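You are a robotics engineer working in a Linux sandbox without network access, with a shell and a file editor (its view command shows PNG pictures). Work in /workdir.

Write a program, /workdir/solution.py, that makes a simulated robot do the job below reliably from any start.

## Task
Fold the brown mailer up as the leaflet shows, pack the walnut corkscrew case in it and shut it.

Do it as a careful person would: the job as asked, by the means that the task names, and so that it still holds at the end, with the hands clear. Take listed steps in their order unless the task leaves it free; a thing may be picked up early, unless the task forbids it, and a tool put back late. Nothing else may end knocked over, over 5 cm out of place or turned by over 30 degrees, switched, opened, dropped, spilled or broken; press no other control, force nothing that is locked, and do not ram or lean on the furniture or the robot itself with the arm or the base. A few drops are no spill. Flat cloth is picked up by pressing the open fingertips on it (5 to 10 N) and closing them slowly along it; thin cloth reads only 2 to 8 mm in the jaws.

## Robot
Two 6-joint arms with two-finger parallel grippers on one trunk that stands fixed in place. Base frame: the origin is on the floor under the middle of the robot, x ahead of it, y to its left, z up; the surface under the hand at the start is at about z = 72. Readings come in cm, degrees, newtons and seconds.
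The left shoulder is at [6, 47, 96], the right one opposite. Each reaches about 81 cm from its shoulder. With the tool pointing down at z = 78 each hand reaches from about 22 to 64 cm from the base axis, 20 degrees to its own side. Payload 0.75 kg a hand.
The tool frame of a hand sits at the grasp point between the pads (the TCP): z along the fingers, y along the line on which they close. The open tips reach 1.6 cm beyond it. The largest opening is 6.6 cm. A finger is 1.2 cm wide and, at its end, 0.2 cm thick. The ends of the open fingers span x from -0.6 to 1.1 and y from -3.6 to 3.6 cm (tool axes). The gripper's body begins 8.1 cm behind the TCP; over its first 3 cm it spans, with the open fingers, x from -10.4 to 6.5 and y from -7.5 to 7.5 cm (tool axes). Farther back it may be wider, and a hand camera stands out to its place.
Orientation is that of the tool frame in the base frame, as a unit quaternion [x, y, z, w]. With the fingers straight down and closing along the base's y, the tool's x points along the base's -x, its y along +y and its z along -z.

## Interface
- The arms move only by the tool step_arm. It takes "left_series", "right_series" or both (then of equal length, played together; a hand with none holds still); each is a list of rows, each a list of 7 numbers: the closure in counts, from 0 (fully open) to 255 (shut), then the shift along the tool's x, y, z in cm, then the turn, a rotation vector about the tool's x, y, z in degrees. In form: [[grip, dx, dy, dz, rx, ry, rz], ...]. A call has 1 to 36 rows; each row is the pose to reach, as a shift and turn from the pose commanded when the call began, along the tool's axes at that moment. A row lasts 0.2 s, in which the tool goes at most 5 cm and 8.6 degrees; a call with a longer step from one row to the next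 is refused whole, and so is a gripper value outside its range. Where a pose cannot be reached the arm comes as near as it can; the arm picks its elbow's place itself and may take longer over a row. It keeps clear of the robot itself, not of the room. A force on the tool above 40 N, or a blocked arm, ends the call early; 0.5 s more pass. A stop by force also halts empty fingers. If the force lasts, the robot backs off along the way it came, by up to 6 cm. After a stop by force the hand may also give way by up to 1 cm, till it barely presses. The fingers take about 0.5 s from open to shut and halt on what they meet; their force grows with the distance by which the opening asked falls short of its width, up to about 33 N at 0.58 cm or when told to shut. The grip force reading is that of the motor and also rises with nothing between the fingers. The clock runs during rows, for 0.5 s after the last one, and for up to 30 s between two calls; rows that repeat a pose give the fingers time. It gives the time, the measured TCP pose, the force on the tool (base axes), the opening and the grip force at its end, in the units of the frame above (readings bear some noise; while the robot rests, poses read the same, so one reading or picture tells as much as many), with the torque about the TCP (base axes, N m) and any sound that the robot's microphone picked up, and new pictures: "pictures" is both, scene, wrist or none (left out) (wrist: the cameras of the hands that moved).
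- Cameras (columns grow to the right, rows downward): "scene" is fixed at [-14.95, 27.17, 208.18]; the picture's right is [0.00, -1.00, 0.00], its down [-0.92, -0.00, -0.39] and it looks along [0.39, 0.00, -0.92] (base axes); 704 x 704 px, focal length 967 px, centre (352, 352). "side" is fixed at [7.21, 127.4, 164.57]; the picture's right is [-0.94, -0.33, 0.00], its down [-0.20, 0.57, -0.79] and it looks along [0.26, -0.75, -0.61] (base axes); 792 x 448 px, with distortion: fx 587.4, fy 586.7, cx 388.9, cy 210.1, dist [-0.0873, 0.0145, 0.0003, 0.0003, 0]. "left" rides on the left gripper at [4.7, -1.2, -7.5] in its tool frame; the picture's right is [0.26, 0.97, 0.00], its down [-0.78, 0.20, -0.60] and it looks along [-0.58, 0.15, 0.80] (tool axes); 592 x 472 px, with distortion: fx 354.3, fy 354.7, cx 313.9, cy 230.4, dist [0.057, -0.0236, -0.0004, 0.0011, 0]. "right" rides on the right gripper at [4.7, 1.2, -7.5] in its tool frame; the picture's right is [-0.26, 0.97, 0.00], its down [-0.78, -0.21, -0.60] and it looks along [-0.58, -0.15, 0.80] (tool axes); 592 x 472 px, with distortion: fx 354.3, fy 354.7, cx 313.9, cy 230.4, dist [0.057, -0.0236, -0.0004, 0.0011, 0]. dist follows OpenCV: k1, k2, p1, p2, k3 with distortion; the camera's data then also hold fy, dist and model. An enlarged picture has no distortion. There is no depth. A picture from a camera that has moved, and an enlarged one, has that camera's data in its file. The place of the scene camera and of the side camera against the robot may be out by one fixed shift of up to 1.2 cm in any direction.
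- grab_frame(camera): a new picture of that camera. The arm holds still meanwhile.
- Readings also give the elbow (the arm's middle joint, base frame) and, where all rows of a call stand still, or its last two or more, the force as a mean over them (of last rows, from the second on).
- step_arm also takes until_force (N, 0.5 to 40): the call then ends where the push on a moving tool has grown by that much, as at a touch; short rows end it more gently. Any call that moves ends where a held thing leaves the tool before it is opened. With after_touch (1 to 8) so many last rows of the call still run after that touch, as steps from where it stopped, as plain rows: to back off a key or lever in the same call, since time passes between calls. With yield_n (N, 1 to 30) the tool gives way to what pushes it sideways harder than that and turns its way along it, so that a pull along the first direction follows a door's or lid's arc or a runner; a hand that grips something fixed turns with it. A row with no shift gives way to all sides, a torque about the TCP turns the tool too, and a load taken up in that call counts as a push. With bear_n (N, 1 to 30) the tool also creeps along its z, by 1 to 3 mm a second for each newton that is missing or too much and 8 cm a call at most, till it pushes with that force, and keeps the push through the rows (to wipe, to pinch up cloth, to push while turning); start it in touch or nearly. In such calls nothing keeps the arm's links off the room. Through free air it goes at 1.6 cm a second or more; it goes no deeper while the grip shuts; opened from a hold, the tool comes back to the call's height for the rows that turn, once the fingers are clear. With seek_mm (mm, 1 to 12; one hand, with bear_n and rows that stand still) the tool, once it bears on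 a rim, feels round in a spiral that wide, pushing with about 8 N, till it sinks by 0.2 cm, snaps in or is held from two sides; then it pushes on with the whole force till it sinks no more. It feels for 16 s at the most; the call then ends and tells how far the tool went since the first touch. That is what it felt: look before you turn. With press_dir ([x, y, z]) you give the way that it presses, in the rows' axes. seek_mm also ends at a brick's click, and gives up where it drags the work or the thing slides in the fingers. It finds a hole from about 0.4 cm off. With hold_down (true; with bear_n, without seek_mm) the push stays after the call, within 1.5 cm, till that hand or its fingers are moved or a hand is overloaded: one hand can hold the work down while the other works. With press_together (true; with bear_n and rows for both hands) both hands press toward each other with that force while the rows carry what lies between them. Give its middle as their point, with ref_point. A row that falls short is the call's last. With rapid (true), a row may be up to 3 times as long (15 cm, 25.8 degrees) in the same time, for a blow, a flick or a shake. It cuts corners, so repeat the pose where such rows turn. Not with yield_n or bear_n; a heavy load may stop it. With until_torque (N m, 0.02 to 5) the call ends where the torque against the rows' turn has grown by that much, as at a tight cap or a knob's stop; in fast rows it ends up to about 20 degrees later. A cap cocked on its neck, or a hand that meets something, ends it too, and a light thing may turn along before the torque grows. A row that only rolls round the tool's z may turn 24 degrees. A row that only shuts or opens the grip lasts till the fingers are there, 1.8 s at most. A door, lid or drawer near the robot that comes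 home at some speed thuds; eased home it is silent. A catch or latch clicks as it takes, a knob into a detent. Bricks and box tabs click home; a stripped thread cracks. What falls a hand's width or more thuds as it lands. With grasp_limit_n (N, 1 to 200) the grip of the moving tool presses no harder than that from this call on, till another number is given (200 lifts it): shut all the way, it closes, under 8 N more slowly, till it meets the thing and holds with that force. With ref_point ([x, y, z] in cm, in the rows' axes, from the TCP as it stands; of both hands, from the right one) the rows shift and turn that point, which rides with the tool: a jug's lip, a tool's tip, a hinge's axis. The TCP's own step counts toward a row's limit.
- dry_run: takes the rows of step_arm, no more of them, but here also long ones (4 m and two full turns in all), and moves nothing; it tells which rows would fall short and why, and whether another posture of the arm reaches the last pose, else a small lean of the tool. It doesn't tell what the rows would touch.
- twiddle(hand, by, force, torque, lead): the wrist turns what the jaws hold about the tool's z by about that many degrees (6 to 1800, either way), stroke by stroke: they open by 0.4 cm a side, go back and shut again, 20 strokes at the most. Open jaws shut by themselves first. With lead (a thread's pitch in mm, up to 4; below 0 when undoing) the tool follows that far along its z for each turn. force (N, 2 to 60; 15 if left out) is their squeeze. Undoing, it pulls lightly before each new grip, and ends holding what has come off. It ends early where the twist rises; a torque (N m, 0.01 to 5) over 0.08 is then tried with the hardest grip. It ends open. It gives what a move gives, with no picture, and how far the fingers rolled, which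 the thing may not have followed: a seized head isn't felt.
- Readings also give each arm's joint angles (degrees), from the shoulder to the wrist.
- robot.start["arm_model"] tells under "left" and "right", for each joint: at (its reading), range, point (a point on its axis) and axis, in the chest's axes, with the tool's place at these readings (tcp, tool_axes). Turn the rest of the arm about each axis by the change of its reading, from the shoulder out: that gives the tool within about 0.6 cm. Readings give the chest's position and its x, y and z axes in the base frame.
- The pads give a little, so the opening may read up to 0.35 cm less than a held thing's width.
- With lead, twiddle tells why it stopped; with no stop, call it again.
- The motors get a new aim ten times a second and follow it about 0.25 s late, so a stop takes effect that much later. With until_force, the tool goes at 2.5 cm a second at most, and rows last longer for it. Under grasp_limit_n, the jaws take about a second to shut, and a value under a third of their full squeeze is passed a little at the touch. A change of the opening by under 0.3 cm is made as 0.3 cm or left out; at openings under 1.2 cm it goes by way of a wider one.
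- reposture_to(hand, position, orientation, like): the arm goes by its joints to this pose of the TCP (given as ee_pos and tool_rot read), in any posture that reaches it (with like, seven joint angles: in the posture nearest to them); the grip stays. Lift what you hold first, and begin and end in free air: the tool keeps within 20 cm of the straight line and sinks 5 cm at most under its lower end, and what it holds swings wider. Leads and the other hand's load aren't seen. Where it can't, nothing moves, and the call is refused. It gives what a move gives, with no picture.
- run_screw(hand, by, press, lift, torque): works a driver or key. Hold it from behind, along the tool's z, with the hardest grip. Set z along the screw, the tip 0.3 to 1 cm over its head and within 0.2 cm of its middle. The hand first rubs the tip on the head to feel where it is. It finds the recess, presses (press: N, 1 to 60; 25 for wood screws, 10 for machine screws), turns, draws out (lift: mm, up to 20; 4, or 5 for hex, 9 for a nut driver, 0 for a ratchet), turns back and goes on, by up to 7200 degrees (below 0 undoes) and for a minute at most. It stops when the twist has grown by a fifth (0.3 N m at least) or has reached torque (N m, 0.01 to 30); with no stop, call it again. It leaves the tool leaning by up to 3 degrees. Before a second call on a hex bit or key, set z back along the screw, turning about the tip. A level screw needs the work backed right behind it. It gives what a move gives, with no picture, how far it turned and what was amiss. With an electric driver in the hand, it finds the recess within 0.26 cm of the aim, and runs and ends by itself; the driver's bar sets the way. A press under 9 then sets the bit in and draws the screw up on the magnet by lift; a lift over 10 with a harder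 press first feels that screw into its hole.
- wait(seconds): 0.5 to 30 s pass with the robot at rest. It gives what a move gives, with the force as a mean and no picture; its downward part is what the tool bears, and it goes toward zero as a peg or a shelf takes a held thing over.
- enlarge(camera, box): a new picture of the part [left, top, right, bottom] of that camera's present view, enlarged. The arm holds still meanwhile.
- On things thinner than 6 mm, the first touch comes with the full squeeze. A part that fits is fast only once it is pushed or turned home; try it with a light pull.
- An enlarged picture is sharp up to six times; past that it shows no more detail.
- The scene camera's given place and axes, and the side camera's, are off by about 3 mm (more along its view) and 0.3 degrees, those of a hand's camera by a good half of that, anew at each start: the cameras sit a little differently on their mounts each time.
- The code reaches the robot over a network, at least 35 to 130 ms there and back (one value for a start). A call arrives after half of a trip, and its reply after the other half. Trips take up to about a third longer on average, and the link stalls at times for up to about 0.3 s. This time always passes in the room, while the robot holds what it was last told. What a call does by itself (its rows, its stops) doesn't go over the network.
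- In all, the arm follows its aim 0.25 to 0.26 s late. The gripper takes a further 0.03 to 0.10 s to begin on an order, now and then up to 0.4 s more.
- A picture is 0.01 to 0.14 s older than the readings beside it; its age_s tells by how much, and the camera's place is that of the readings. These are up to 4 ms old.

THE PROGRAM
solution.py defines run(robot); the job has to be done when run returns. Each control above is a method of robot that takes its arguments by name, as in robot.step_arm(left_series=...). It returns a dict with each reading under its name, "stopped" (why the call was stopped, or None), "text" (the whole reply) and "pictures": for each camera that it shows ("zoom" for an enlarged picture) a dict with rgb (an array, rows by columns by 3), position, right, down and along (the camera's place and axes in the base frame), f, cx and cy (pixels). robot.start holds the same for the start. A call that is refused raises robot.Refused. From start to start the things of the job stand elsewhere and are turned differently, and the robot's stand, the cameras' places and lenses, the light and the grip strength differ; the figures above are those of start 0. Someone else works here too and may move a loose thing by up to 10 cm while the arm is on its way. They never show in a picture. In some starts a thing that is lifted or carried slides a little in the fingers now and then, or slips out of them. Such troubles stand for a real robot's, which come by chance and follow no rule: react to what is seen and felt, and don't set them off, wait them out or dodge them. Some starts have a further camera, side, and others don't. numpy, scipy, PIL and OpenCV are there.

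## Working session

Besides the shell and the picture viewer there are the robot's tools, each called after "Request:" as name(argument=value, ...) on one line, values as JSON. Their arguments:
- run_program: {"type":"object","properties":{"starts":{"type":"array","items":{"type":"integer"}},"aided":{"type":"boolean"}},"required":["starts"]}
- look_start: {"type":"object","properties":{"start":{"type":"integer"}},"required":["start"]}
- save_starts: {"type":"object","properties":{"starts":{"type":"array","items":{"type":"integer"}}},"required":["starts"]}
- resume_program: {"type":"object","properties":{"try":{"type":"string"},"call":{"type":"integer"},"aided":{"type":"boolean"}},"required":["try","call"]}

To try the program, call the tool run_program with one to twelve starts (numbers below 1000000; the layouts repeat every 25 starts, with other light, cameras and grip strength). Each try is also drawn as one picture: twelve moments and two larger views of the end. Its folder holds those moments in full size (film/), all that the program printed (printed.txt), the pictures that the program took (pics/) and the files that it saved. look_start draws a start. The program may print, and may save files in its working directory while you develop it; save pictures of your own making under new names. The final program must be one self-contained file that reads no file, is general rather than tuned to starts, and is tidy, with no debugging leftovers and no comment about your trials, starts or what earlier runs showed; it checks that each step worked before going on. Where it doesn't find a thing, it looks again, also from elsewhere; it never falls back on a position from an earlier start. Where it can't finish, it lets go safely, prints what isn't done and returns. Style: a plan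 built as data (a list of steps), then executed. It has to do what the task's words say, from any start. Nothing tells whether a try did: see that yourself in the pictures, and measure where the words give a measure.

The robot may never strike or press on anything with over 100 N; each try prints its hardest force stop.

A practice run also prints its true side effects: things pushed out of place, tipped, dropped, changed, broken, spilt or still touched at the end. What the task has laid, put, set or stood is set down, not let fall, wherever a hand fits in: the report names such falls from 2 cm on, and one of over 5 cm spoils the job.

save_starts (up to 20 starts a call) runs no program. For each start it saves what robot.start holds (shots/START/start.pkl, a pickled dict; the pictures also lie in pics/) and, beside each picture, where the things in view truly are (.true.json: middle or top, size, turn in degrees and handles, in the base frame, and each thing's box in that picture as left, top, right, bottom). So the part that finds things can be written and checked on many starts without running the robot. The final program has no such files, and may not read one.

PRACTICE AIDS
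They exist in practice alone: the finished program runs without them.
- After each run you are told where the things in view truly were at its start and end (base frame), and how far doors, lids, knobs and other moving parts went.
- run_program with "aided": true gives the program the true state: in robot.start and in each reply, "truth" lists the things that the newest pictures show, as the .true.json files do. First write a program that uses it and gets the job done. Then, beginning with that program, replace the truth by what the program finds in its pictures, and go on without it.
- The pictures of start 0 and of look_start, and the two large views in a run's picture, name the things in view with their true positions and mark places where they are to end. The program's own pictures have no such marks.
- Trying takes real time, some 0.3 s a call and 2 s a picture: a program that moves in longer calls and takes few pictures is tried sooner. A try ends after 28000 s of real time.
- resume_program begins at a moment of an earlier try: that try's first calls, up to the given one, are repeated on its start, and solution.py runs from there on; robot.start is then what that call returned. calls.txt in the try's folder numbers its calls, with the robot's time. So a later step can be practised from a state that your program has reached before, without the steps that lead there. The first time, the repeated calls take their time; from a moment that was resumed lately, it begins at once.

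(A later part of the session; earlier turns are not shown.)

View /workdir/v/a.png

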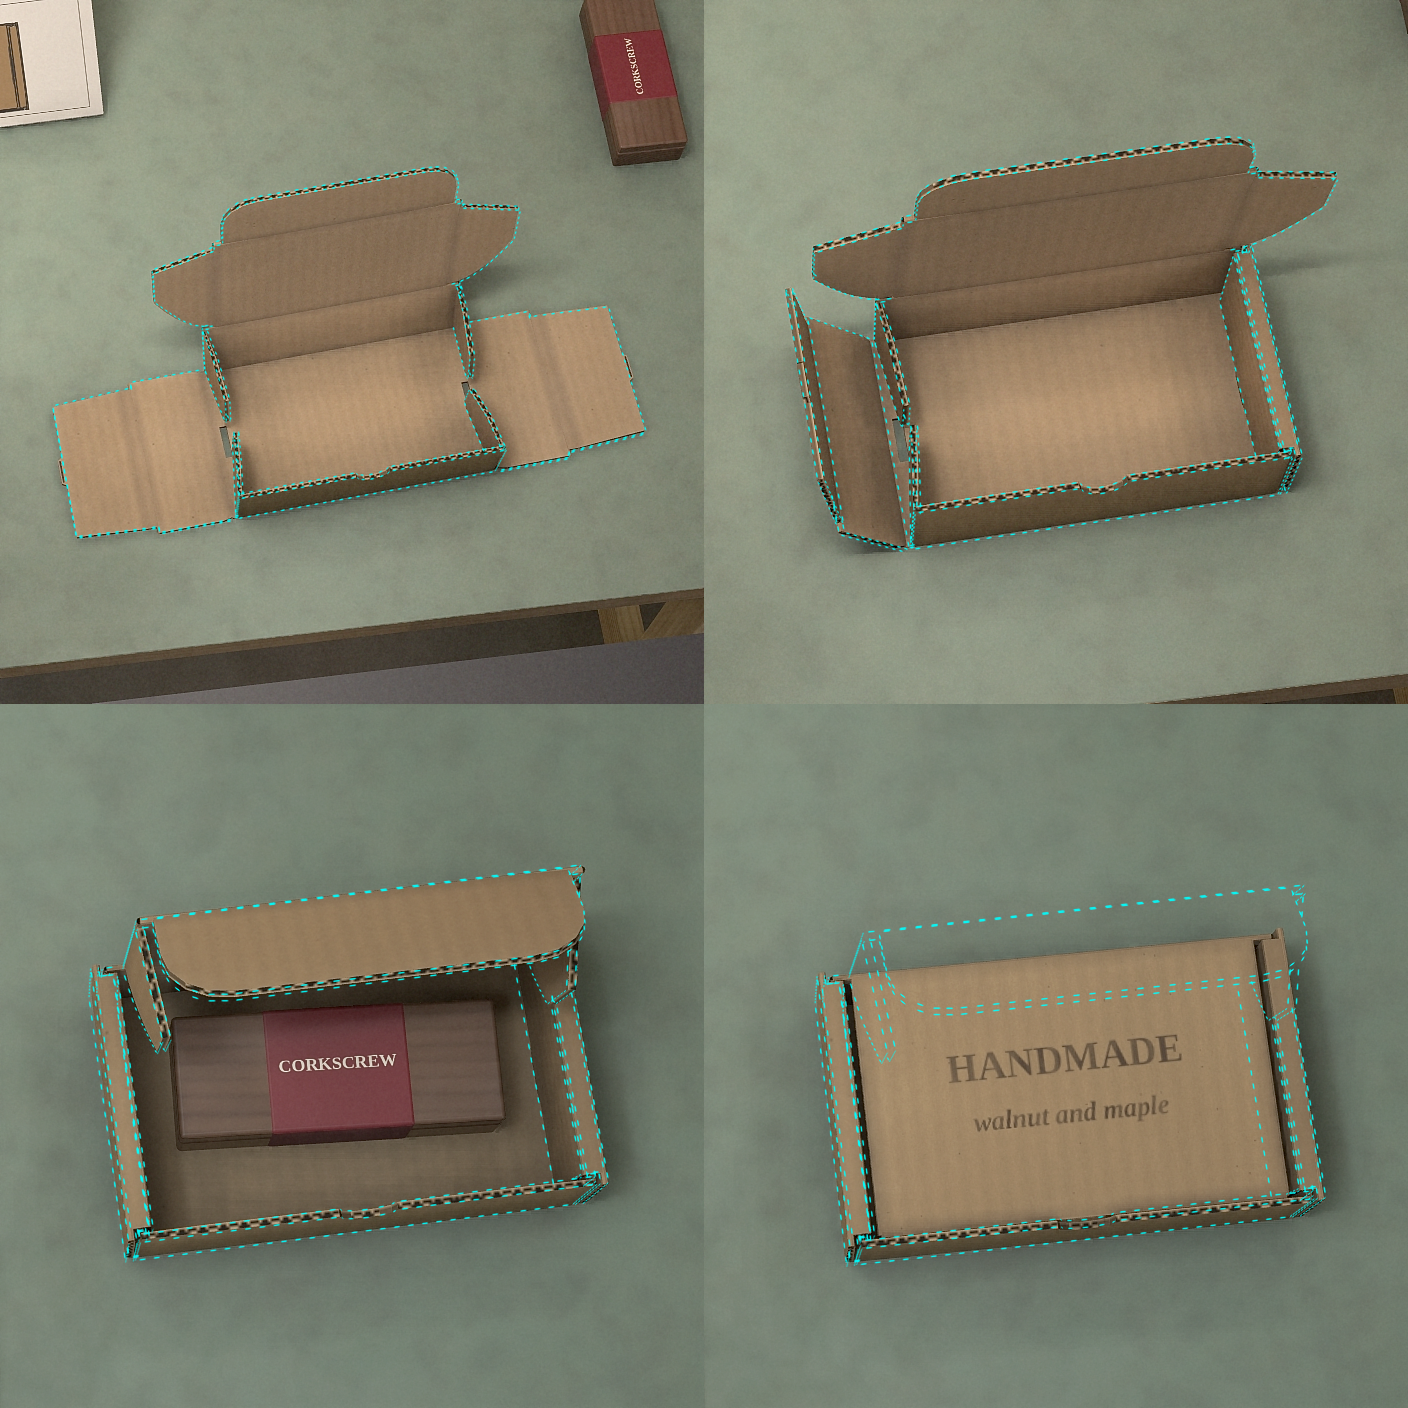

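```bash
cd /workdir && wc -l src/*.py dev/devlib.py dev/vdata.py && cat src/a_geom.py src/c_model.py src/d_see.py
```

```text
   97 src/a_geom.py
  244 src/b_arm.py
   53 src/c_model.py
   86 src/c_room.py
  150 src/d_see.py
  184 src/d_track.py
  123 src/e_eyes.py
  721 src/f_job.py
   69 src/g_plan.py
   91 dev/devlib.py
   23 dev/vdata.py
 1841 total
import re
from collections import Counter, namedtuple
from contextlib import suppress
from functools import partial
from math import acos, atan2, cos, degrees, hypot, radians, sin

import cv2
import numpy as np
from scipy.ndimage import map_coordinates
from scipy.optimize import least_squares
from scipy.spatial import cKDTree
from scipy.spatial.transform import Rotation

TABLE = 72.0
OPEN = 6.6      # largest opening of the jaws
TIP = np.array([0.25, 0, 1.6])      # the middle of the fingers' ends, in the tool's frame
CASE = (12.5, 4.8, 2.8)
HANDS = ("left", "right")
SIDE = {"left": -1, "right": 1}


class Failed(Exception):
    """A step did not work and cannot be made good."""


# ---------------------------------------------------------------- geometry

def unit(v):
    v = np.asarray(v, float)
    return v / np.linalg.norm(v)


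def wrap(a, period=360.0):
    return (a + period / 2) % period - period / 2


def rot(vec):
    """Rotation matrix of a rotation vector in degrees."""
    return cv2.Rodrigues(np.radians(np.asarray(vec, float)))[0]


def rotvec(R):
    return np.degrees(Rotation.from_matrix(R).as_rotvec())


def rot_y(a):
    c, s = cos(radians(a)), sin(radians(a))
    return np.array([[c, 0, s], [0, 1, 0], [-s, 0, c]])


def rot_z(a):
    c, s = cos(radians(a)), sin(radians(a))
    return np.array([[c, -s, 0], [s, c, 0], [0, 0, 1]])


def pose(p=(0, 0, 0), R=np.eye(3)):
    T = np.eye(4)
    T[:3, :3], T[:3, 3] = R, p
    return T


def inv(T):
    return pose(-T[:3, :3].T @ T[:3, 3], T[:3, :3].T)


def apply(T, points):
    return np.asarray(points, float) @ T[:3, :3].T + T[:3, 3]


def nudge(x):
    """Pose of a shift and a rotation vector."""
    return pose(x[:3], rot(x[3:6]))


def flat(x, y, yaw):
    """Pose of a thing that lies on the table."""
    return pose((x, y, TABLE), rot_z(yaw))


def yaw_of(T):
    return degrees(atan2(T[1, 0], T[0, 0]))


def aim(heading, lean, roll=0.0):
    """Tool axes: fingers down, leaning towards a heading; at roll 0 the jaws close across the heading."""
    return rot_z(heading) @ rot_y(180 - lean) @ rot_z(roll)


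def blend(A, B, s):
    return pose(A[:3, 3] + s * (B[:3, 3] - A[:3, 3]), A[:3, :3] @ rot(s * rotvec(A[:3, :3].T @ B[:3, :3])))


def apart(A, B):
    """Distance and angle between two poses."""
    return np.linalg.norm(A[:3, 3] - B[:3, 3]), np.linalg.norm(rotvec(A[:3, :3].T @ B[:3, :3]))


# ---------------------------------------------------------------- the mailer
# Its frame: X to the right, Y towards the lid, z up from the table, the origin under the middle of the base.

CARD = 0.3      # thickness of the board
WALL = 4.8      # height of the walls over their creases
MIRROR_X, MIRROR_Y = np.diag([-1.0, 1, 1, 1]), np.diag([1.0, -1, 1, 1])


def both_halves(half):
    return half + [(-x, y) for x, y in half[::-1]]


def list_panels():
    """Each panel: its parent, a point and the direction of its crease, and its outline when flat."""
    ear = [(8.48, 5.48), (12.9, 5.48), (13.28, 5.87), (13.28, 8.2), (10.75, 9.65), (8.48, 9.78)]
    panels = {
        "base": (None, (0, 0), (1, 0), both_halves([(8.84, -5.15), (8.84, 5.15)])),
        "front": ("base", (0, -5.15), (-1, 0),
                  both_halves([(0.3, -8.9), (0.9, -9.35), (1.07, -9.95), (8.6, -9.95), (8.6, -5.15)])),
        "back": ("base", (0, 5.15), (1, 0), both_halves([(8.6, 5.15), (8.6, 9.95)])),
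        "lid": ("back", (0, 9.95), (1, 0), both_halves([(7.8, 9.95), (7.8, 19.9)])),
        "tuck": ("lid", (0, 19.9), (1, 0),
                 both_halves([(7.27, 19.9), (7.27, 22.1), (7.1, 22.95), (6.68, 23.56), (6.05, 24), (5.2, 24.15)]))}
    for hand, s in SIDE.items():
        for name, parent, x, outline in (
                ("front ear", "front", 8.48, [(x, -y) for x, y in ear[::-1]]),
                ("back ear", "back", 8.48, ear),
                ("outer", "base", 8.84, [(8.84, -5.33), (13.64, -5.33), (13.64, 5.33), (8.84, 5.33)]),
                ("top", hand + " outer", 13.64, [(13.64, -4.92), (14.31, -4.9), (14.31, 4.9), (13.64, 4.92)]),
                ("inner", hand + " top", 14.31, [(14.31, -4.9), (18.97, -4.62), (18.97, 4.62), (14.31, 4.9)]),
                ("wing", "lid", 7.7, [(7.7, 10.2), (8.4, 10.35), (9.2, 10.8), (10, 11.7), (10.8, 13), (11.63, 14.45),
                                      (11.63, 17.9), (7.7, 19.33)])):
            panels[f"{hand} {name}"] = (parent, (s * x, 0), (0, -s), [(s * x, y) for x, y in outline[::s]])
    return panels


PANELS = list_panels()


def panel_poses(angles):
    """For each panel, the motion that takes it from the flat blank to its place at these fold angles."""
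    poses = {None: np.eye(4)}
    for name, (parent, point, axis, _) in PANELS.items():
        R, p = rot(np.r_[axis, 0] * angles.get(name, 0.0)), np.r_[point, CARD / 2]
        poses[name] = poses[parent] @ pose(p - R @ p, R)
    return poses


def on_panel(name, angles, x, y, z=0.0):
    """Where a point of the flat blank lies at these fold angles."""
    return apply(panel_poses(angles)[name], (x, y, z))


# ---------------------------------------------------------------- pictures

class View:
    """A picture with its camera."""

    def __init__(self, picture):
        self.rgb = np.asarray(picture["rgb"])
        self.f = np.array([picture["f"], picture.get("fy", picture["f"])])
        self.centre = np.array([picture["cx"], picture["cy"]]) - 0.5
        self.dist = picture.get("dist")
        axes = np.stack([picture["right"], picture["down"], picture["along"]], 1)
        self.pose = pose(picture["position"], Rotation.from_matrix(axes).as_matrix())
        self.size = np.array(self.rgb.shape[1::-1])
        image = cv2.GaussianBlur(self.rgb.astype(np.float32), (0, 0), 0.8)
        self.light = image.mean(2)
        self.warm = np.log((image[..., 0] + 6) / (image[..., 1] + 6))
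        self.green = -self.warm / 2 + np.log((image[..., 1] + 6) / (image[..., 2] + 6)) / 2

    def project(self, points, camera=None):
        c = apply(inv(self.pose if camera is None else camera), points)
        depth = np.maximum(c[..., 2], 0.3 * np.linalg.norm(c, axis=-1))
        x, y = c[..., 0] / depth, c[..., 1] / depth
        if self.dist is not None:
            k1, k2, p1, p2, k3 = self.dist
            r = np.minimum(x * x + y * y, 2.0)
            g = 1 + r * (k1 + r * (k2 + r * k3))
            x, y = x * g + 2 * p1 * x * y + p2 * (r + 2 * x * x), y * g + p1 * (r + 2 * y * y) + 2 * p2 * x * y
        return np.stack([x, y], -1) * self.f + self.centre

    def inside(self, uv, margin=3):
        return np.all((uv > margin) & (uv < self.size - margin), -1)

    @staticmethod
    def at(image, uv):
        return map_coordinates(image, [uv[..., 1], uv[..., 0]], order=1, mode="nearest")


HALF_OUTLINE = [
    (0, -8.88), (0.55, -9.0), (0.9, -9.35), (1.07, -9.95), (8.6, -9.95), (8.6, -9.78), (10.75, -9.65), (13.28, -8.2),
    (13.28, -5.87), (12.9, -5.48), (13.72, -5.33), (13.72, -4.93), (14.3, -4.9), (18.97, -4.62), (18.97, -1),
    (19.25, -0.8), (19.25, 0.8), (18.97, 1), (18.97, 4.62), (14.3, 4.9), (13.72, 4.93), (13.72, 5.33), (12.9, 5.48),
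    (13.28, 5.87), (13.28, 8.2), (10.75, 9.65), (8.6, 9.78), (8.6, 9.95), (7.8, 10), (7.8, 10.2), (8.4, 10.35),
    (9.2, 10.8), (10, 11.7), (10.8, 13), (11.63, 14.45), (11.63, 17.9), (7.8, 19.3), (7.8, 20), (7.27, 20),
    (7.27, 22.1), (7.1, 22.95), (6.68, 23.56), (6.05, 24), (5.2, 24.15), (0, 24.15)]
OUTLINE = np.array(HALF_OUTLINE + [(-x, y) for x, y in HALF_OUTLINE[-2:0:-1]])
SLOTS = [np.array([(x - 0.235, -1.08), (x - 0.235, 1.08), (x + 0.235, 1.08), (x + 0.235, -1.08)]) for x in (-8.2, 8.2)]


def edge_points(polygons, height, step=0.3):
    """Points along the longer edges of polygons, with their outward normals."""
    points, normals = [], []
    for corners in polygons:
        for a, b in zip(corners, np.roll(corners, -1, 0)):
            length = np.linalg.norm(b - a)
            n = int(length / step) if length > 0.7 else 0
            for k in range(n):
                points.append([*(a + (b - a) * (k + 0.5) / n), height])
                normals.append([(b - a)[1] / length, (a - b)[0] / length, 0])
    return np.array(points), np.array(normals)


BLANK_EDGE = edge_points([OUTLINE] + SLOTS, CARD)


def plan_view(view, height, scale):
    """Pixels of a grid of table places, with the grid's first corner."""
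    corner = np.array([5.0, -45.0])
    x, y = np.meshgrid(np.arange(0, 80, 1 / scale), np.arange(0, 105, 1 / scale))
    uv = view.project(np.stack([x + corner[0], y + corner[1], np.full_like(x, height)], -1))
    return uv, corner


def table_tone(warm, light):
    """The commonest tone among the greenest parts: that of the table."""
    tones = warm[light > 0.6 * np.median(light)]
    tones = tones[tones < np.percentile(tones, 10) + 0.08]
    return np.median(tones)


def find_table_edge(view):
    """The y at which the table ends on the right."""
    x, y = np.meshgrid(np.arange(30, 70, 0.5), np.arange(10, -40, -0.25))
    uv = view.project(np.stack([x, y, np.full_like(x, TABLE)], -1))
    warm, green = view.at(view.warm, uv), view.at(view.green, uv)
    alike = np.abs(warm - table_tone(warm[:80], view.at(view.light, uv[:80]))) < 0.06
    table = alike & (green > np.median(green[:80][alike[:80]]) - 0.05) & view.inside(uv)
    return y[np.argmax(np.cumsum(table.mean(1) - 0.15)), 0]


def search_blank(view):
    """Rough pose of the flat blank, and how well its outline matches."""
    scale = 2
    uv, corner = plan_view(view, TABLE + CARD, scale)
    seen = view.inside(uv)
    warm, light = view.at(view.warm, uv), view.at(view.light, uv)
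    tone = warm - table_tone(warm[seen], light[seen])
    score = ((tone > 0.27) & (tone < 0.65)).astype(np.float32) - (tone < 0.07) * (light > 0.7 * np.median(light[seen]))
    score = cv2.copyMakeBorder((score * seen).astype(np.float32), 60, 60, 60, 60, cv2.BORDER_CONSTANT)
    best = (-1, None)
    for yaw in range(0, 360, 3):
        inner = np.zeros((121, 121), np.uint8)
        cv2.fillPoly(inner, [np.int32((OUTLINE @ rot_z(yaw)[:2, :2].T * scale + 60) * 16)], 1, shift=4)
        ring = cv2.dilate(inner, np.ones((9, 9), np.uint8)) - inner
        shape = (inner / inner.sum() - ring / ring.sum()).astype(np.float32) / 2
        _, top, _, where = cv2.minMaxLoc(cv2.matchTemplate(score, shape, cv2.TM_CCORR))
        if top > best[0]:
            best = (top, flat(*(corner + np.array(where) / scale), yaw))
    return best[1], best[0]


def find_edges(view, camera, points, normals, reach):
    """Where the board truly ends near each model point: the points used, their pixels and the edges' normals."""
    uv = view.project(points, camera)
    along = view.project(points + 0.02 * np.cross([0, 0, 1], normals), camera) - uv
    across = along[:, ::-1] * [1, -1] / (np.linalg.norm(along, axis=1)[:, None] + 1e-9)
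    across *= np.sign(((view.project(points + 0.02 * normals, camera) - uv) * across).sum(1))[:, None]
    rays = points - camera[:3, 3]
    use = np.flatnonzero(view.inside(uv) & (rays @ camera[:3, 2] > 0.6 * np.linalg.norm(rays, axis=1)))
    if len(use) < 10:
        return use[:0], uv[:0], across[:0]
    steps = np.arange(-reach - 5, reach + 5.1, 0.5)
    line = uv[use, None] + steps[None, :, None] * across[use, None]
    warm, light = view.at(view.warm, line), view.at(view.light, line)
    red = np.maximum(warm - np.percentile(warm, 5) - 0.15, 0) * light
    fall = red[:, 8:-12] - red[:, 12:-8]
    fall = fall * (warm[:, :-20] - warm[:, 20:] > 0.2) * (light[:, 20:] > 0.45 * light[:, :-20])
    k = np.clip(fall.argmax(1), 1, fall.shape[1] - 2)
    a, b, c = (fall[np.arange(len(k)), k + i] for i in (-1, 0, 1))
    offset = steps[10:-10][k] + 0.6 + 0.25 * np.clip((a - c) / np.minimum(a - 2 * b + c, -1e-6), -1, 1)
    good = b > 0.06 * np.median(light[:, :-20])
    return use[good], (uv[use] + offset[:, None] * across[use])[good], across[use][good]


def fit_outline(view, camera_of, spread, reaches):
    """Fit the parameters of a camera pose in the blank's frame to the blank's outline."""
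    points, normals = BLANK_EDGE
    x, found = np.zeros(len(spread)), None
    for reach in reaches:
        use, uv, across = found = find_edges(view, camera_of(x), points, normals, reach)
        if len(use) < 25:
            return None

        def misfit(x):
            return np.r_[((view.project(points[use], camera_of(x)) - uv) * across).sum(1), x / spread]

        fit = least_squares(misfit, x, loss="cauchy", f_scale=max(0.7, reach / 5))
        x, close = fit.x, np.abs(fit.fun[:len(use)]) < 1.2
    return x, (points[found[0][close]], found[1][close], found[2][close])
```

```bash
cd /workdir && cat src/d_track.py src/e_eyes.py dev/vdata.py
```

```text
# ---------------------------------------------------------------- following the mailer as it is folded

NAMES = list(PANELS)
FOLD_RANGE = {"front": (0, 110), "back": (0, 110), "lid": (-12, 92), "tuck": (-10, 130), "ear": (-40, 130),
              "outer": (0, 92), "top": (0, 104), "inner": (0, 120), "wing": (-10, 130)}


def lineage(name):
    return [name] + lineage(PANELS[name][0]) if name else []


def list_rims(step=0.55):
    """Points along both edges of each panel's rim: panel, crease that it lies on or 0, place, direction and outward."""
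    hinges = [(k, NAMES.index(parent), np.array(point), np.array(axis), np.dot(outline, axis))
              for k, (parent, point, axis, outline) in enumerate(PANELS.values()) if parent]
    rims = []
    for k, panel in enumerate(PANELS.values()):
        corners = np.array(panel[3], float)
        turn = np.sign(cv2.contourArea(np.float32(corners), True))
        for a, b in zip(corners, np.roll(corners, -1, 0)):
            n = round(np.linalg.norm(b - a) / step)
            for s in np.arange(0.5, n) / max(n, 1):
                p, t = a + s * (b - a), unit(b - a)
                crease = [child for child, parent, point, axis, span in hinges if k in (child, parent)
                          and abs((p - point) @ (axis[1], -axis[0])) < 0.15 and span.min() < p @ axis < span.max()]
                rims += [(k, sum(crease[:1]), *p, z, *t, 0, turn * t[1], -turn * t[0], np.sign(z - 0.1)) for z in (0, CARD)]
    rims = np.array(rims)
    return rims[:, 0].astype(int), rims[:, 1].astype(int), rims[:, 2:5], rims[:, 5:8], rims[:, 8:]


def panel_chart():
    """For each panel, a chart of the flat blank in millimetres that is set where the panel lies."""
    chart = np.zeros((len(PANELS), 400, 400), np.uint8)
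    for layer, panel in zip(chart, PANELS.values()):
        cv2.fillPoly(layer, [np.int32(np.round(10 * (np.array(panel[3]) + (20, 12))))], 1)
        cv2.erode(layer, np.ones((3, 3), np.uint8), layer)
    return chart.astype(bool)


RIM_PANEL, RIM_CREASE, *RIM_LINES = list_rims()
CHART = panel_chart()
CARRIES = np.array([[crease in lineage(name) for crease in NAMES[1:]] for name in NAMES])
HINGES = np.array([[(*point, CARD / 2), (*axis, 0)] for _, point, axis, _ in PANELS.values()])
FACES = [np.array([[(x, y, z) for x, y in panel[3]] for z in (0, CARD)]) for panel in PANELS.values()]


def placed_panels(box, angles):
    poses = panel_poses(angles)
    return box @ np.array([poses[name] for name in NAMES])


def unhidden(poses, eye, points):
    """Which points no panel hides from the eye."""
    back = np.linalg.inv(poses)
    eyes = (back[:, :3, :3] @ eye + back[:, :3, 3])[:, :, None]
    local = back[:, :3, :3] @ points.T + back[:, :3, 3:]
    clear = np.ones(len(points), bool)
    for z in (0, CARD):
        share = (z - local[:, 2]) / (eyes[:, 2] - local[:, 2] + 1e-9)
        panel, k = np.nonzero((share > 5e-4) & (share < 0.4))
        hit = local[panel, :2, k] + share[panel, k, None] * (eyes[panel, :2, 0] - local[panel, :2, k])
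        column, row = np.clip(10 * (hit + (20, 12)) + 0.5, 0, 399).astype(int).T
        clear[k[CHART[panel, row, column]]] = False
    return clear


class Evidence:
    """What a picture tells of brown things on the table: where they lie and where edges run."""

    def __init__(self, view, table, near):
        self.view, self.scale = view, view.f[0] / np.linalg.norm(near - view.pose[:3, 3])     # pixels a centimetre
        self.brown = np.clip((view.warm - table - 0.19) / 0.1, -1, 1).astype(np.float32)
        self.small = cv2.resize(self.brown, None, fx=0.5, fy=0.5, interpolation=cv2.INTER_AREA)
        layers = np.log(view.light + 8), cv2.GaussianBlur(self.brown, (0, 0), 1)
        self.slopes = np.dstack([cv2.Sobel(a, cv2.CV_32F, dx, 1 - dx, scale=1 / 8) for a in layers for dx in (1, 0)])

    def lines(self, points, along, outward):
        """Pixels of points on edges, the edges' outward normals in the picture and their foreshortening."""
        uv, ahead, beside = self.view.project(np.stack([points, points + 0.01 * along, points + 0.01 * outward]))
        across = (ahead - uv)[:, ::-1] * [1, -1]
        length = np.linalg.norm(across, axis=1) + 1e-9
        across *= (np.where(((beside - uv) * across).sum(1) < 0, -1, 1) / length)[:, None]
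        return uv, across, self.view.inside(uv) * length * 100 / self.scale

    def support(self, uv, across, offsets):
        """How much the picture looks like an edge at offsets, in centimetres, from each point."""
        at = np.float32(uv[:, None] + self.scale * offsets[:, None] * across[:, None])
        slopes = cv2.remap(self.slopes, at, None, cv2.INTER_LINEAR).reshape(*at.shape[:2], 2, 2)
        shade, tone = np.einsum("nkcd,nd->cnk", slopes, across)
        return shade ** 2 / (shade ** 2 + 0.03 ** 2) + np.clip(-3 * tone, 0, 1.5)

    def follow(self, points, along, outward, weight, motions, expected, spread, reach):
        """Change of a model's parameters that lays its edges on those of the picture."""
        uv, across, length = self.lines(points, along, outward)
        moved = self.view.project(points[:, None] + 0.01 * motions) - uv[:, None]
        slope = np.einsum("nkd,nd->nk", moved, across) * 100 / self.scale
        offsets = np.arange(-3 * reach, 3.01 * reach, max(reach / 5, 0.8 / self.scale))
        support, change = self.support(uv, across, offsets) ** 2, np.zeros(len(spread))
        for width in np.linspace(reach, reach / 2.5, 8):
            pull = support * np.exp(-0.5 * ((offsets - (slope @ change)[:, None]) / width) ** 2)
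            total = pull.sum(1) + 1e-9
            trust = weight * length * total / (total + 0.15 * 0.2 / np.ptp(offsets[:2])) / (0.25 + width) ** 2
            change = np.linalg.solve((slope.T * trust) @ slope + np.diag(spread ** -2.0),
                                     slope.T @ (trust * (pull @ offsets) / total) + expected / spread ** 2)
        return change

    def cover(self, poses):
        """The mailer's silhouette at half the picture's size."""
        mask = np.zeros(self.small.shape, np.uint8)
        for T, faces in zip(poses, FACES):
            corners = self.view.project(apply(T, faces)).reshape(-1, 2)
            cv2.fillConvexPoly(mask, cv2.convexHull(np.int32(8 * corners - 4)), 1, shift=4)
        return mask

    def rims(self, poses, angles):
        """The edges in sight: their panels, places, directions, outward directions and weights."""
        R = poses[RIM_PANEL, :3, :3]
        points, along, outward = (np.einsum("nij,nj->ni", R, part) for part in RIM_LINES)
        points = points + poses[RIM_PANEL, :3, 3]
        weight = 0.55 * np.clip(np.abs([90] + [angles[name] for name in NAMES[1:]]) / 30 - 0.5, 0, 1)[RIM_CREASE]
        use = np.flatnonzero(weight)
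        use = use[unhidden(poses, self.view.pose[:3, 3], points[use])]
        return RIM_PANEL[use], points[use], along[use], outward[use], weight[use]

    def score(self, box, angles):
        """How well a state of the mailer explains the picture."""
        poses = placed_panels(box, angles)
        _, *lines, weight = self.rims(poses, angles)
        uv, across, length = self.lines(*lines)
        edges = self.support(uv, across, np.array([-0.09, 0, 0.09])).mean(1)
        return (weight * length) @ (edges - 0.3) + 4 * cv2.sumElems(self.small * self.cover(poses))[0] / self.scale ** 2

    def search(self, box, angles):
        """Rough pose of the mailer within a hand's width of a pose, by its silhouette, and its score."""
        def shifted(turn):
            B = box @ pose(R=rot_z(turn))
            mask = self.cover(placed_panels(B, angles))
            x, y, w, h = cv2.boundingRect(mask)
            shape = np.float32(np.pad(mask[y:y + h, x:x + w], 4))
            shape -= 0.5 * (cv2.dilate(shape, np.ones((9, 9))) - shape)
            match = cv2.matchTemplate(padded[y:y + h + 2 * far + 8, x:x + w + 2 * far + 8], shape, cv2.TM_CCORR)
            _, top, _, where = cv2.minMaxLoc(match)
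            uv = self.view.project(B[:3, 3] + np.eye(3, 3, -1))
            shift = np.linalg.solve((uv[1:] - uv[0]).T, 2.0 * (np.array(where) - far))
            return 4 * top / self.scale ** 2 - 0.1 * abs(turn) - np.linalg.norm(shift), pose((*shift, 0)) @ B

        far = int(7 * self.scale)
        padded = np.pad(self.small, far + 4)
        return max(map(shifted, range(-45, 46, 3)), key=lambda found: found[0])

    def refine(self, box, angles, expected, spread, reaches):
        """Fit the mailer's pose and creases to the edges near them."""
        for reach in reaches:
            poses = placed_panels(box, angles)
            panels, points, *lines = self.rims(poses, angles)
            pivots, axes = np.einsum("kij,kcj->cki", poses[1:, :3, :3], HINGES[1:])
            folding = np.cross(axes, points[:, None] - pivots - poses[1:, :3, 3]) * CARRIES[panels, :, None] * radians(1)
            now = np.array([angles[name] for name in NAMES[1:]])
            change = self.follow(points, *lines, np.hstack([sliding(box, points), folding]),
                                 np.r_[0, 0, 0, [expected[name] for name in NAMES[1:]] - now],
                                 np.r_[1, 1, 3, [spread[name] for name in NAMES[1:]]], reach)
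            box = slid(box, change)
            angles = {name: float(np.clip(a, *FOLD_RANGE[name.split()[-1]])) for name, a in zip(NAMES[1:], now + change[3:])}
        return box, angles

    def scan(self, box, angles, crease, expected):
        """The angle of a crease that explains the picture best."""
        def merit(a):
            return self.score(box, {**angles, crease: a}) - 1.5 * min(abs(a - expected) / 25, 1)

        low, high = FOLD_RANGE[crease.split()[-1]]
        return {**angles, crease: max([angles[crease], *np.arange(low, high + 1, 3.0)], key=merit)}


def sliding(T, points):
    """How points of a thing on the table move with its x, its y and its turn."""
    spin = np.cross((0, 0, radians(1)), points - T[:3, 3])
    return np.stack(np.broadcast_arrays([1.0, 0, 0], [0, 1.0, 0], spin), 1)


def slid(T, change):
    return pose(T[:3, 3] + (*change[:2], 0), rot_z(change[2]) @ T[:3, :3])


# ---------------------------------------------------------------- looking and calibrating

class Eyes:
    """Finds things with the scene camera and calibrates the arms against the flat blank."""

    def __init__(self, rig):
        self.rig, self.robot = rig, rig.robot
        self.scene = View(rig.robot.start["pictures"]["scene"])
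        self.camera = self.scene.pose       # the scene camera's pose, corrected once the blank is measured
        self.sights = {h: [] for h in HANDS}

    def grab(self):
        view = View(self.robot.grab_frame(camera="scene")["pictures"]["scene"])
        view.pose = self.camera
        return view

    def zoom(self, points):
        """An enlarged picture of the part of the scene that holds these points."""
        uv = self.scene.project(points, self.camera)
        middle, half = (uv.max(0) + uv.min(0)) / 2, (uv.max(0) - uv.min(0)).max() / 2 + 8
        half = min(max(half, self.scene.size.min() / 12), self.scene.size.min() / 2)
        middle = np.clip(middle, half, self.scene.size - half)
        box = [int(v) for v in (*(middle - half), *(middle + half))]
        view = View(self.robot.enlarge(camera="scene", box=box)["pictures"]["zoom"])
        view.pose = self.camera
        return view

    def find_blank(self, first=False):
        """Pose of the flat blank."""
        self.last_full = self.grab()
        rough, match = search_blank(self.last_full)
        if match < 0.5:
            raise Failed("the flat mailer is not in sight")
        view = self.zoom(apply(rough, np.c_[OUTLINE, np.zeros(len(OUTLINE))]))

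        def placed(x):
            return rough @ pose((x[0], x[1], 0), rot_z(x[2]))

        def camera(x):
            return pose(x[3] * view.pose[:3, 2]) @ view.pose if first else view.pose

        fit = fit_outline(view, lambda x: inv(placed(x)) @ camera(x), np.array([2, 2, 5, 1.0]), (20, 8, 4, 2))
        if fit is None:
            raise Failed("the mailer's outline is not clear")
        self.camera = camera(fit[0])
        return placed(fit[0])

    def forget(self, hand):
        self.sights[hand] = []

    def sees_case(self, case):
        return True

    def sight(self, hand, blank):
        """Take a picture of the blank from the hand and add it to the arm's calibration."""
        arm = self.rig.arms[hand]
        view = View(self.robot.grab_frame(camera=hand)["pictures"][hand])
        mount = inv(arm.read) @ view.pose
        guess = inv(blank) @ arm.true() @ mount @ nudge(arm.mount)
        if len(self.sights[hand]) < 2:
            guess = self.line_up(view, guess)
        fit = fit_outline(view, lambda x: guess @ nudge(x), np.array([1, 1, 1, 3, 3, 3.0]), (30, 15, 7, 3, 2))
        if fit is None or len(fit[1][0]) < 60:
            return False
        points, uv, across = fit[1]
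        self.sights[hand].append((view, arm.q, arm.read, mount, apply(blank, points), uv, across))
        self.calibrate(hand)
        return True

    @staticmethod
    def line_up(view, camera):
        """Turn a badly known camera till the blank's outline lies between board and table."""
        points, normals = BLANK_EDGE[0][:-14:3], BLANK_EDGE[1][:-14:3]
        tone = view.warm - table_tone(view.warm[::4, ::4], view.light[::4, ::4])
        score = ((tone > 0.25) * 1.0 - (tone < 0.1)) * (view.light > 0.45 * np.percentile(view.light, 80))

        def match(C):
            inner, outer = view.project(points - 0.6 * normals, C), view.project(points + 0.6 * normals, C)
            seen = view.inside(inner) & view.inside(outer)
            return (view.at(score, inner[seen]) - view.at(score, outer[seen])).sum()

        steps = np.arange(-9, 9.1, 1.5)
        return max((camera @ pose(R=rot([a, b, c])) for a in steps for b in steps for c in (-5, -2.5, 0, 2.5, 5)), key=match)

    def calibrate(self, hand):
        arm = self.rig.arms[hand]
        spread = np.array([1, 1, 1, 3, 3, 3, 1, 1, 0.6, 0.15, 0.15, 0.15, 0.2, 0.2, 0.2])

        def misfit(x):
            arm.offset, arm.shift, arm.mount = x[:6], x[6:9], x[9:15]
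            out = [x[:15] / spread, x[15:] / np.tile([0.04, 0.04, 0.04, 0.12, 0.12, 0.12], len(self.sights[hand]))]
            for own, (view, q, read, mount, points, uv, across) in zip(x[15:].reshape(-1, 6), self.sights[hand]):
                camera = arm.true_at(q, read) @ mount @ nudge(arm.mount) @ nudge(own)
                out.append(((view.project(points, camera) - uv) * across).sum(1) / 1.5)
            return np.concatenate(out)

        start = np.r_[arm.offset, arm.shift, arm.mount, np.zeros(6 * len(self.sights[hand]))]
        fit = least_squares(misfit, start, max_nfev=8)
        misfit(fit.x)
        self.residual = fit.x[15:].reshape(-1, 6)


def survey_poses(arm, blank):
    """Poses from which the hand's camera sees the blank, with the wrist turned various ways."""
    middle = apply(blank, [0, 4, 0])
    ray = middle - arm.shoulder
    heading = degrees(atan2(ray[1], ray[0]))
    poses = []
    for back, height, lean, roll in ((12, 21, 0, 0), (8, 16, 10, 55), (7, 12, 25, 0), (8, 16, 10, -55), (6, 19, -12, 0)):
        R = aim(heading, lean, roll)
        for nearer in range(0, 24, 3):
            T = pose(middle + back * unit(R[:, 0] * [1, 1, 0]) - nearer * unit(ray * [1, 1, 0]) + [0, 0, height], R)
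            T[0, 3] = max(T[0, 3], 25)
            if arm.solve(pose(2 * unit(ray)) @ T) is not None:
                poses.append(T)
                break
    return poses


def parked(hand):
    return pose((29, -SIDE[hand] * 33, TABLE + 32), aim(SIDE[hand] * 31, 0))


import pickle,glob,os,sys,time,cv2,numpy as np
src=''.join(open(f).read() for f in sorted(glob.glob('/workdir/src/[a-y]_*.py')))
exec(compile(src,'sol','exec'))
np.set_printoptions(precision=2,suppress=True,linewidth=200)
def unpack(p): return {**p,'rgb':cv2.imdecode(p['png'],-1)}
def load(f):
    d=pickle.load(open(f,'rb')); d['file']=f.split('runs/')[1][:-4]
    for k in ('full','zoom'):
        v=View(unpack(d[k])); v.pose=d['camera']; d[k]=v
    d['true']=d['D']@d['box'] if d['box'] is not None else None
    return d
def files(pat='0[67]*'): return [f for f in sorted(glob.glob(f'/workdir/runs/{pat}/look*.pkl')) if not f.split('runs/')[1].startswith(('060','062','063','064','065','066','067','069','070','071','072','073'))]
def gam(im): return (255*(im/255.)**0.75).astype(np.uint8)
def mont(ims,cols,W,name='a'):
    ims=[cv2.resize(i,(W,W),interpolation=cv2.INTER_AREA) for i in ims]
    while len(ims)%cols: ims.append(0*ims[0])
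    cv2.imwrite(f'/workdir/v/{name}.png',np.vstack([np.hstack(ims[i:i+cols]) for i in range(0,len(ims),cols)])[:,:,::-1])
def overlay(d,box,angles,col=(0,255,255),im=None):
    v=d['zoom']; im=gam(v.rgb).copy() if im is None else im
    E=Evidence(v,0,box[:3,3]); _,P,T,*_=E.rims(placed_panels(box,angles),angles)
    for a,b in zip(v.project(P-.1*T),v.project(P+.1*T)): cv2.line(im,tuple(np.int32(a*16)),tuple(np.int32(b*16)),col,1,cv2.LINE_AA,4)
    return im
def tang(d): return {n:d['angles'].get(n,0.) for n in NAMES[1:]}
```

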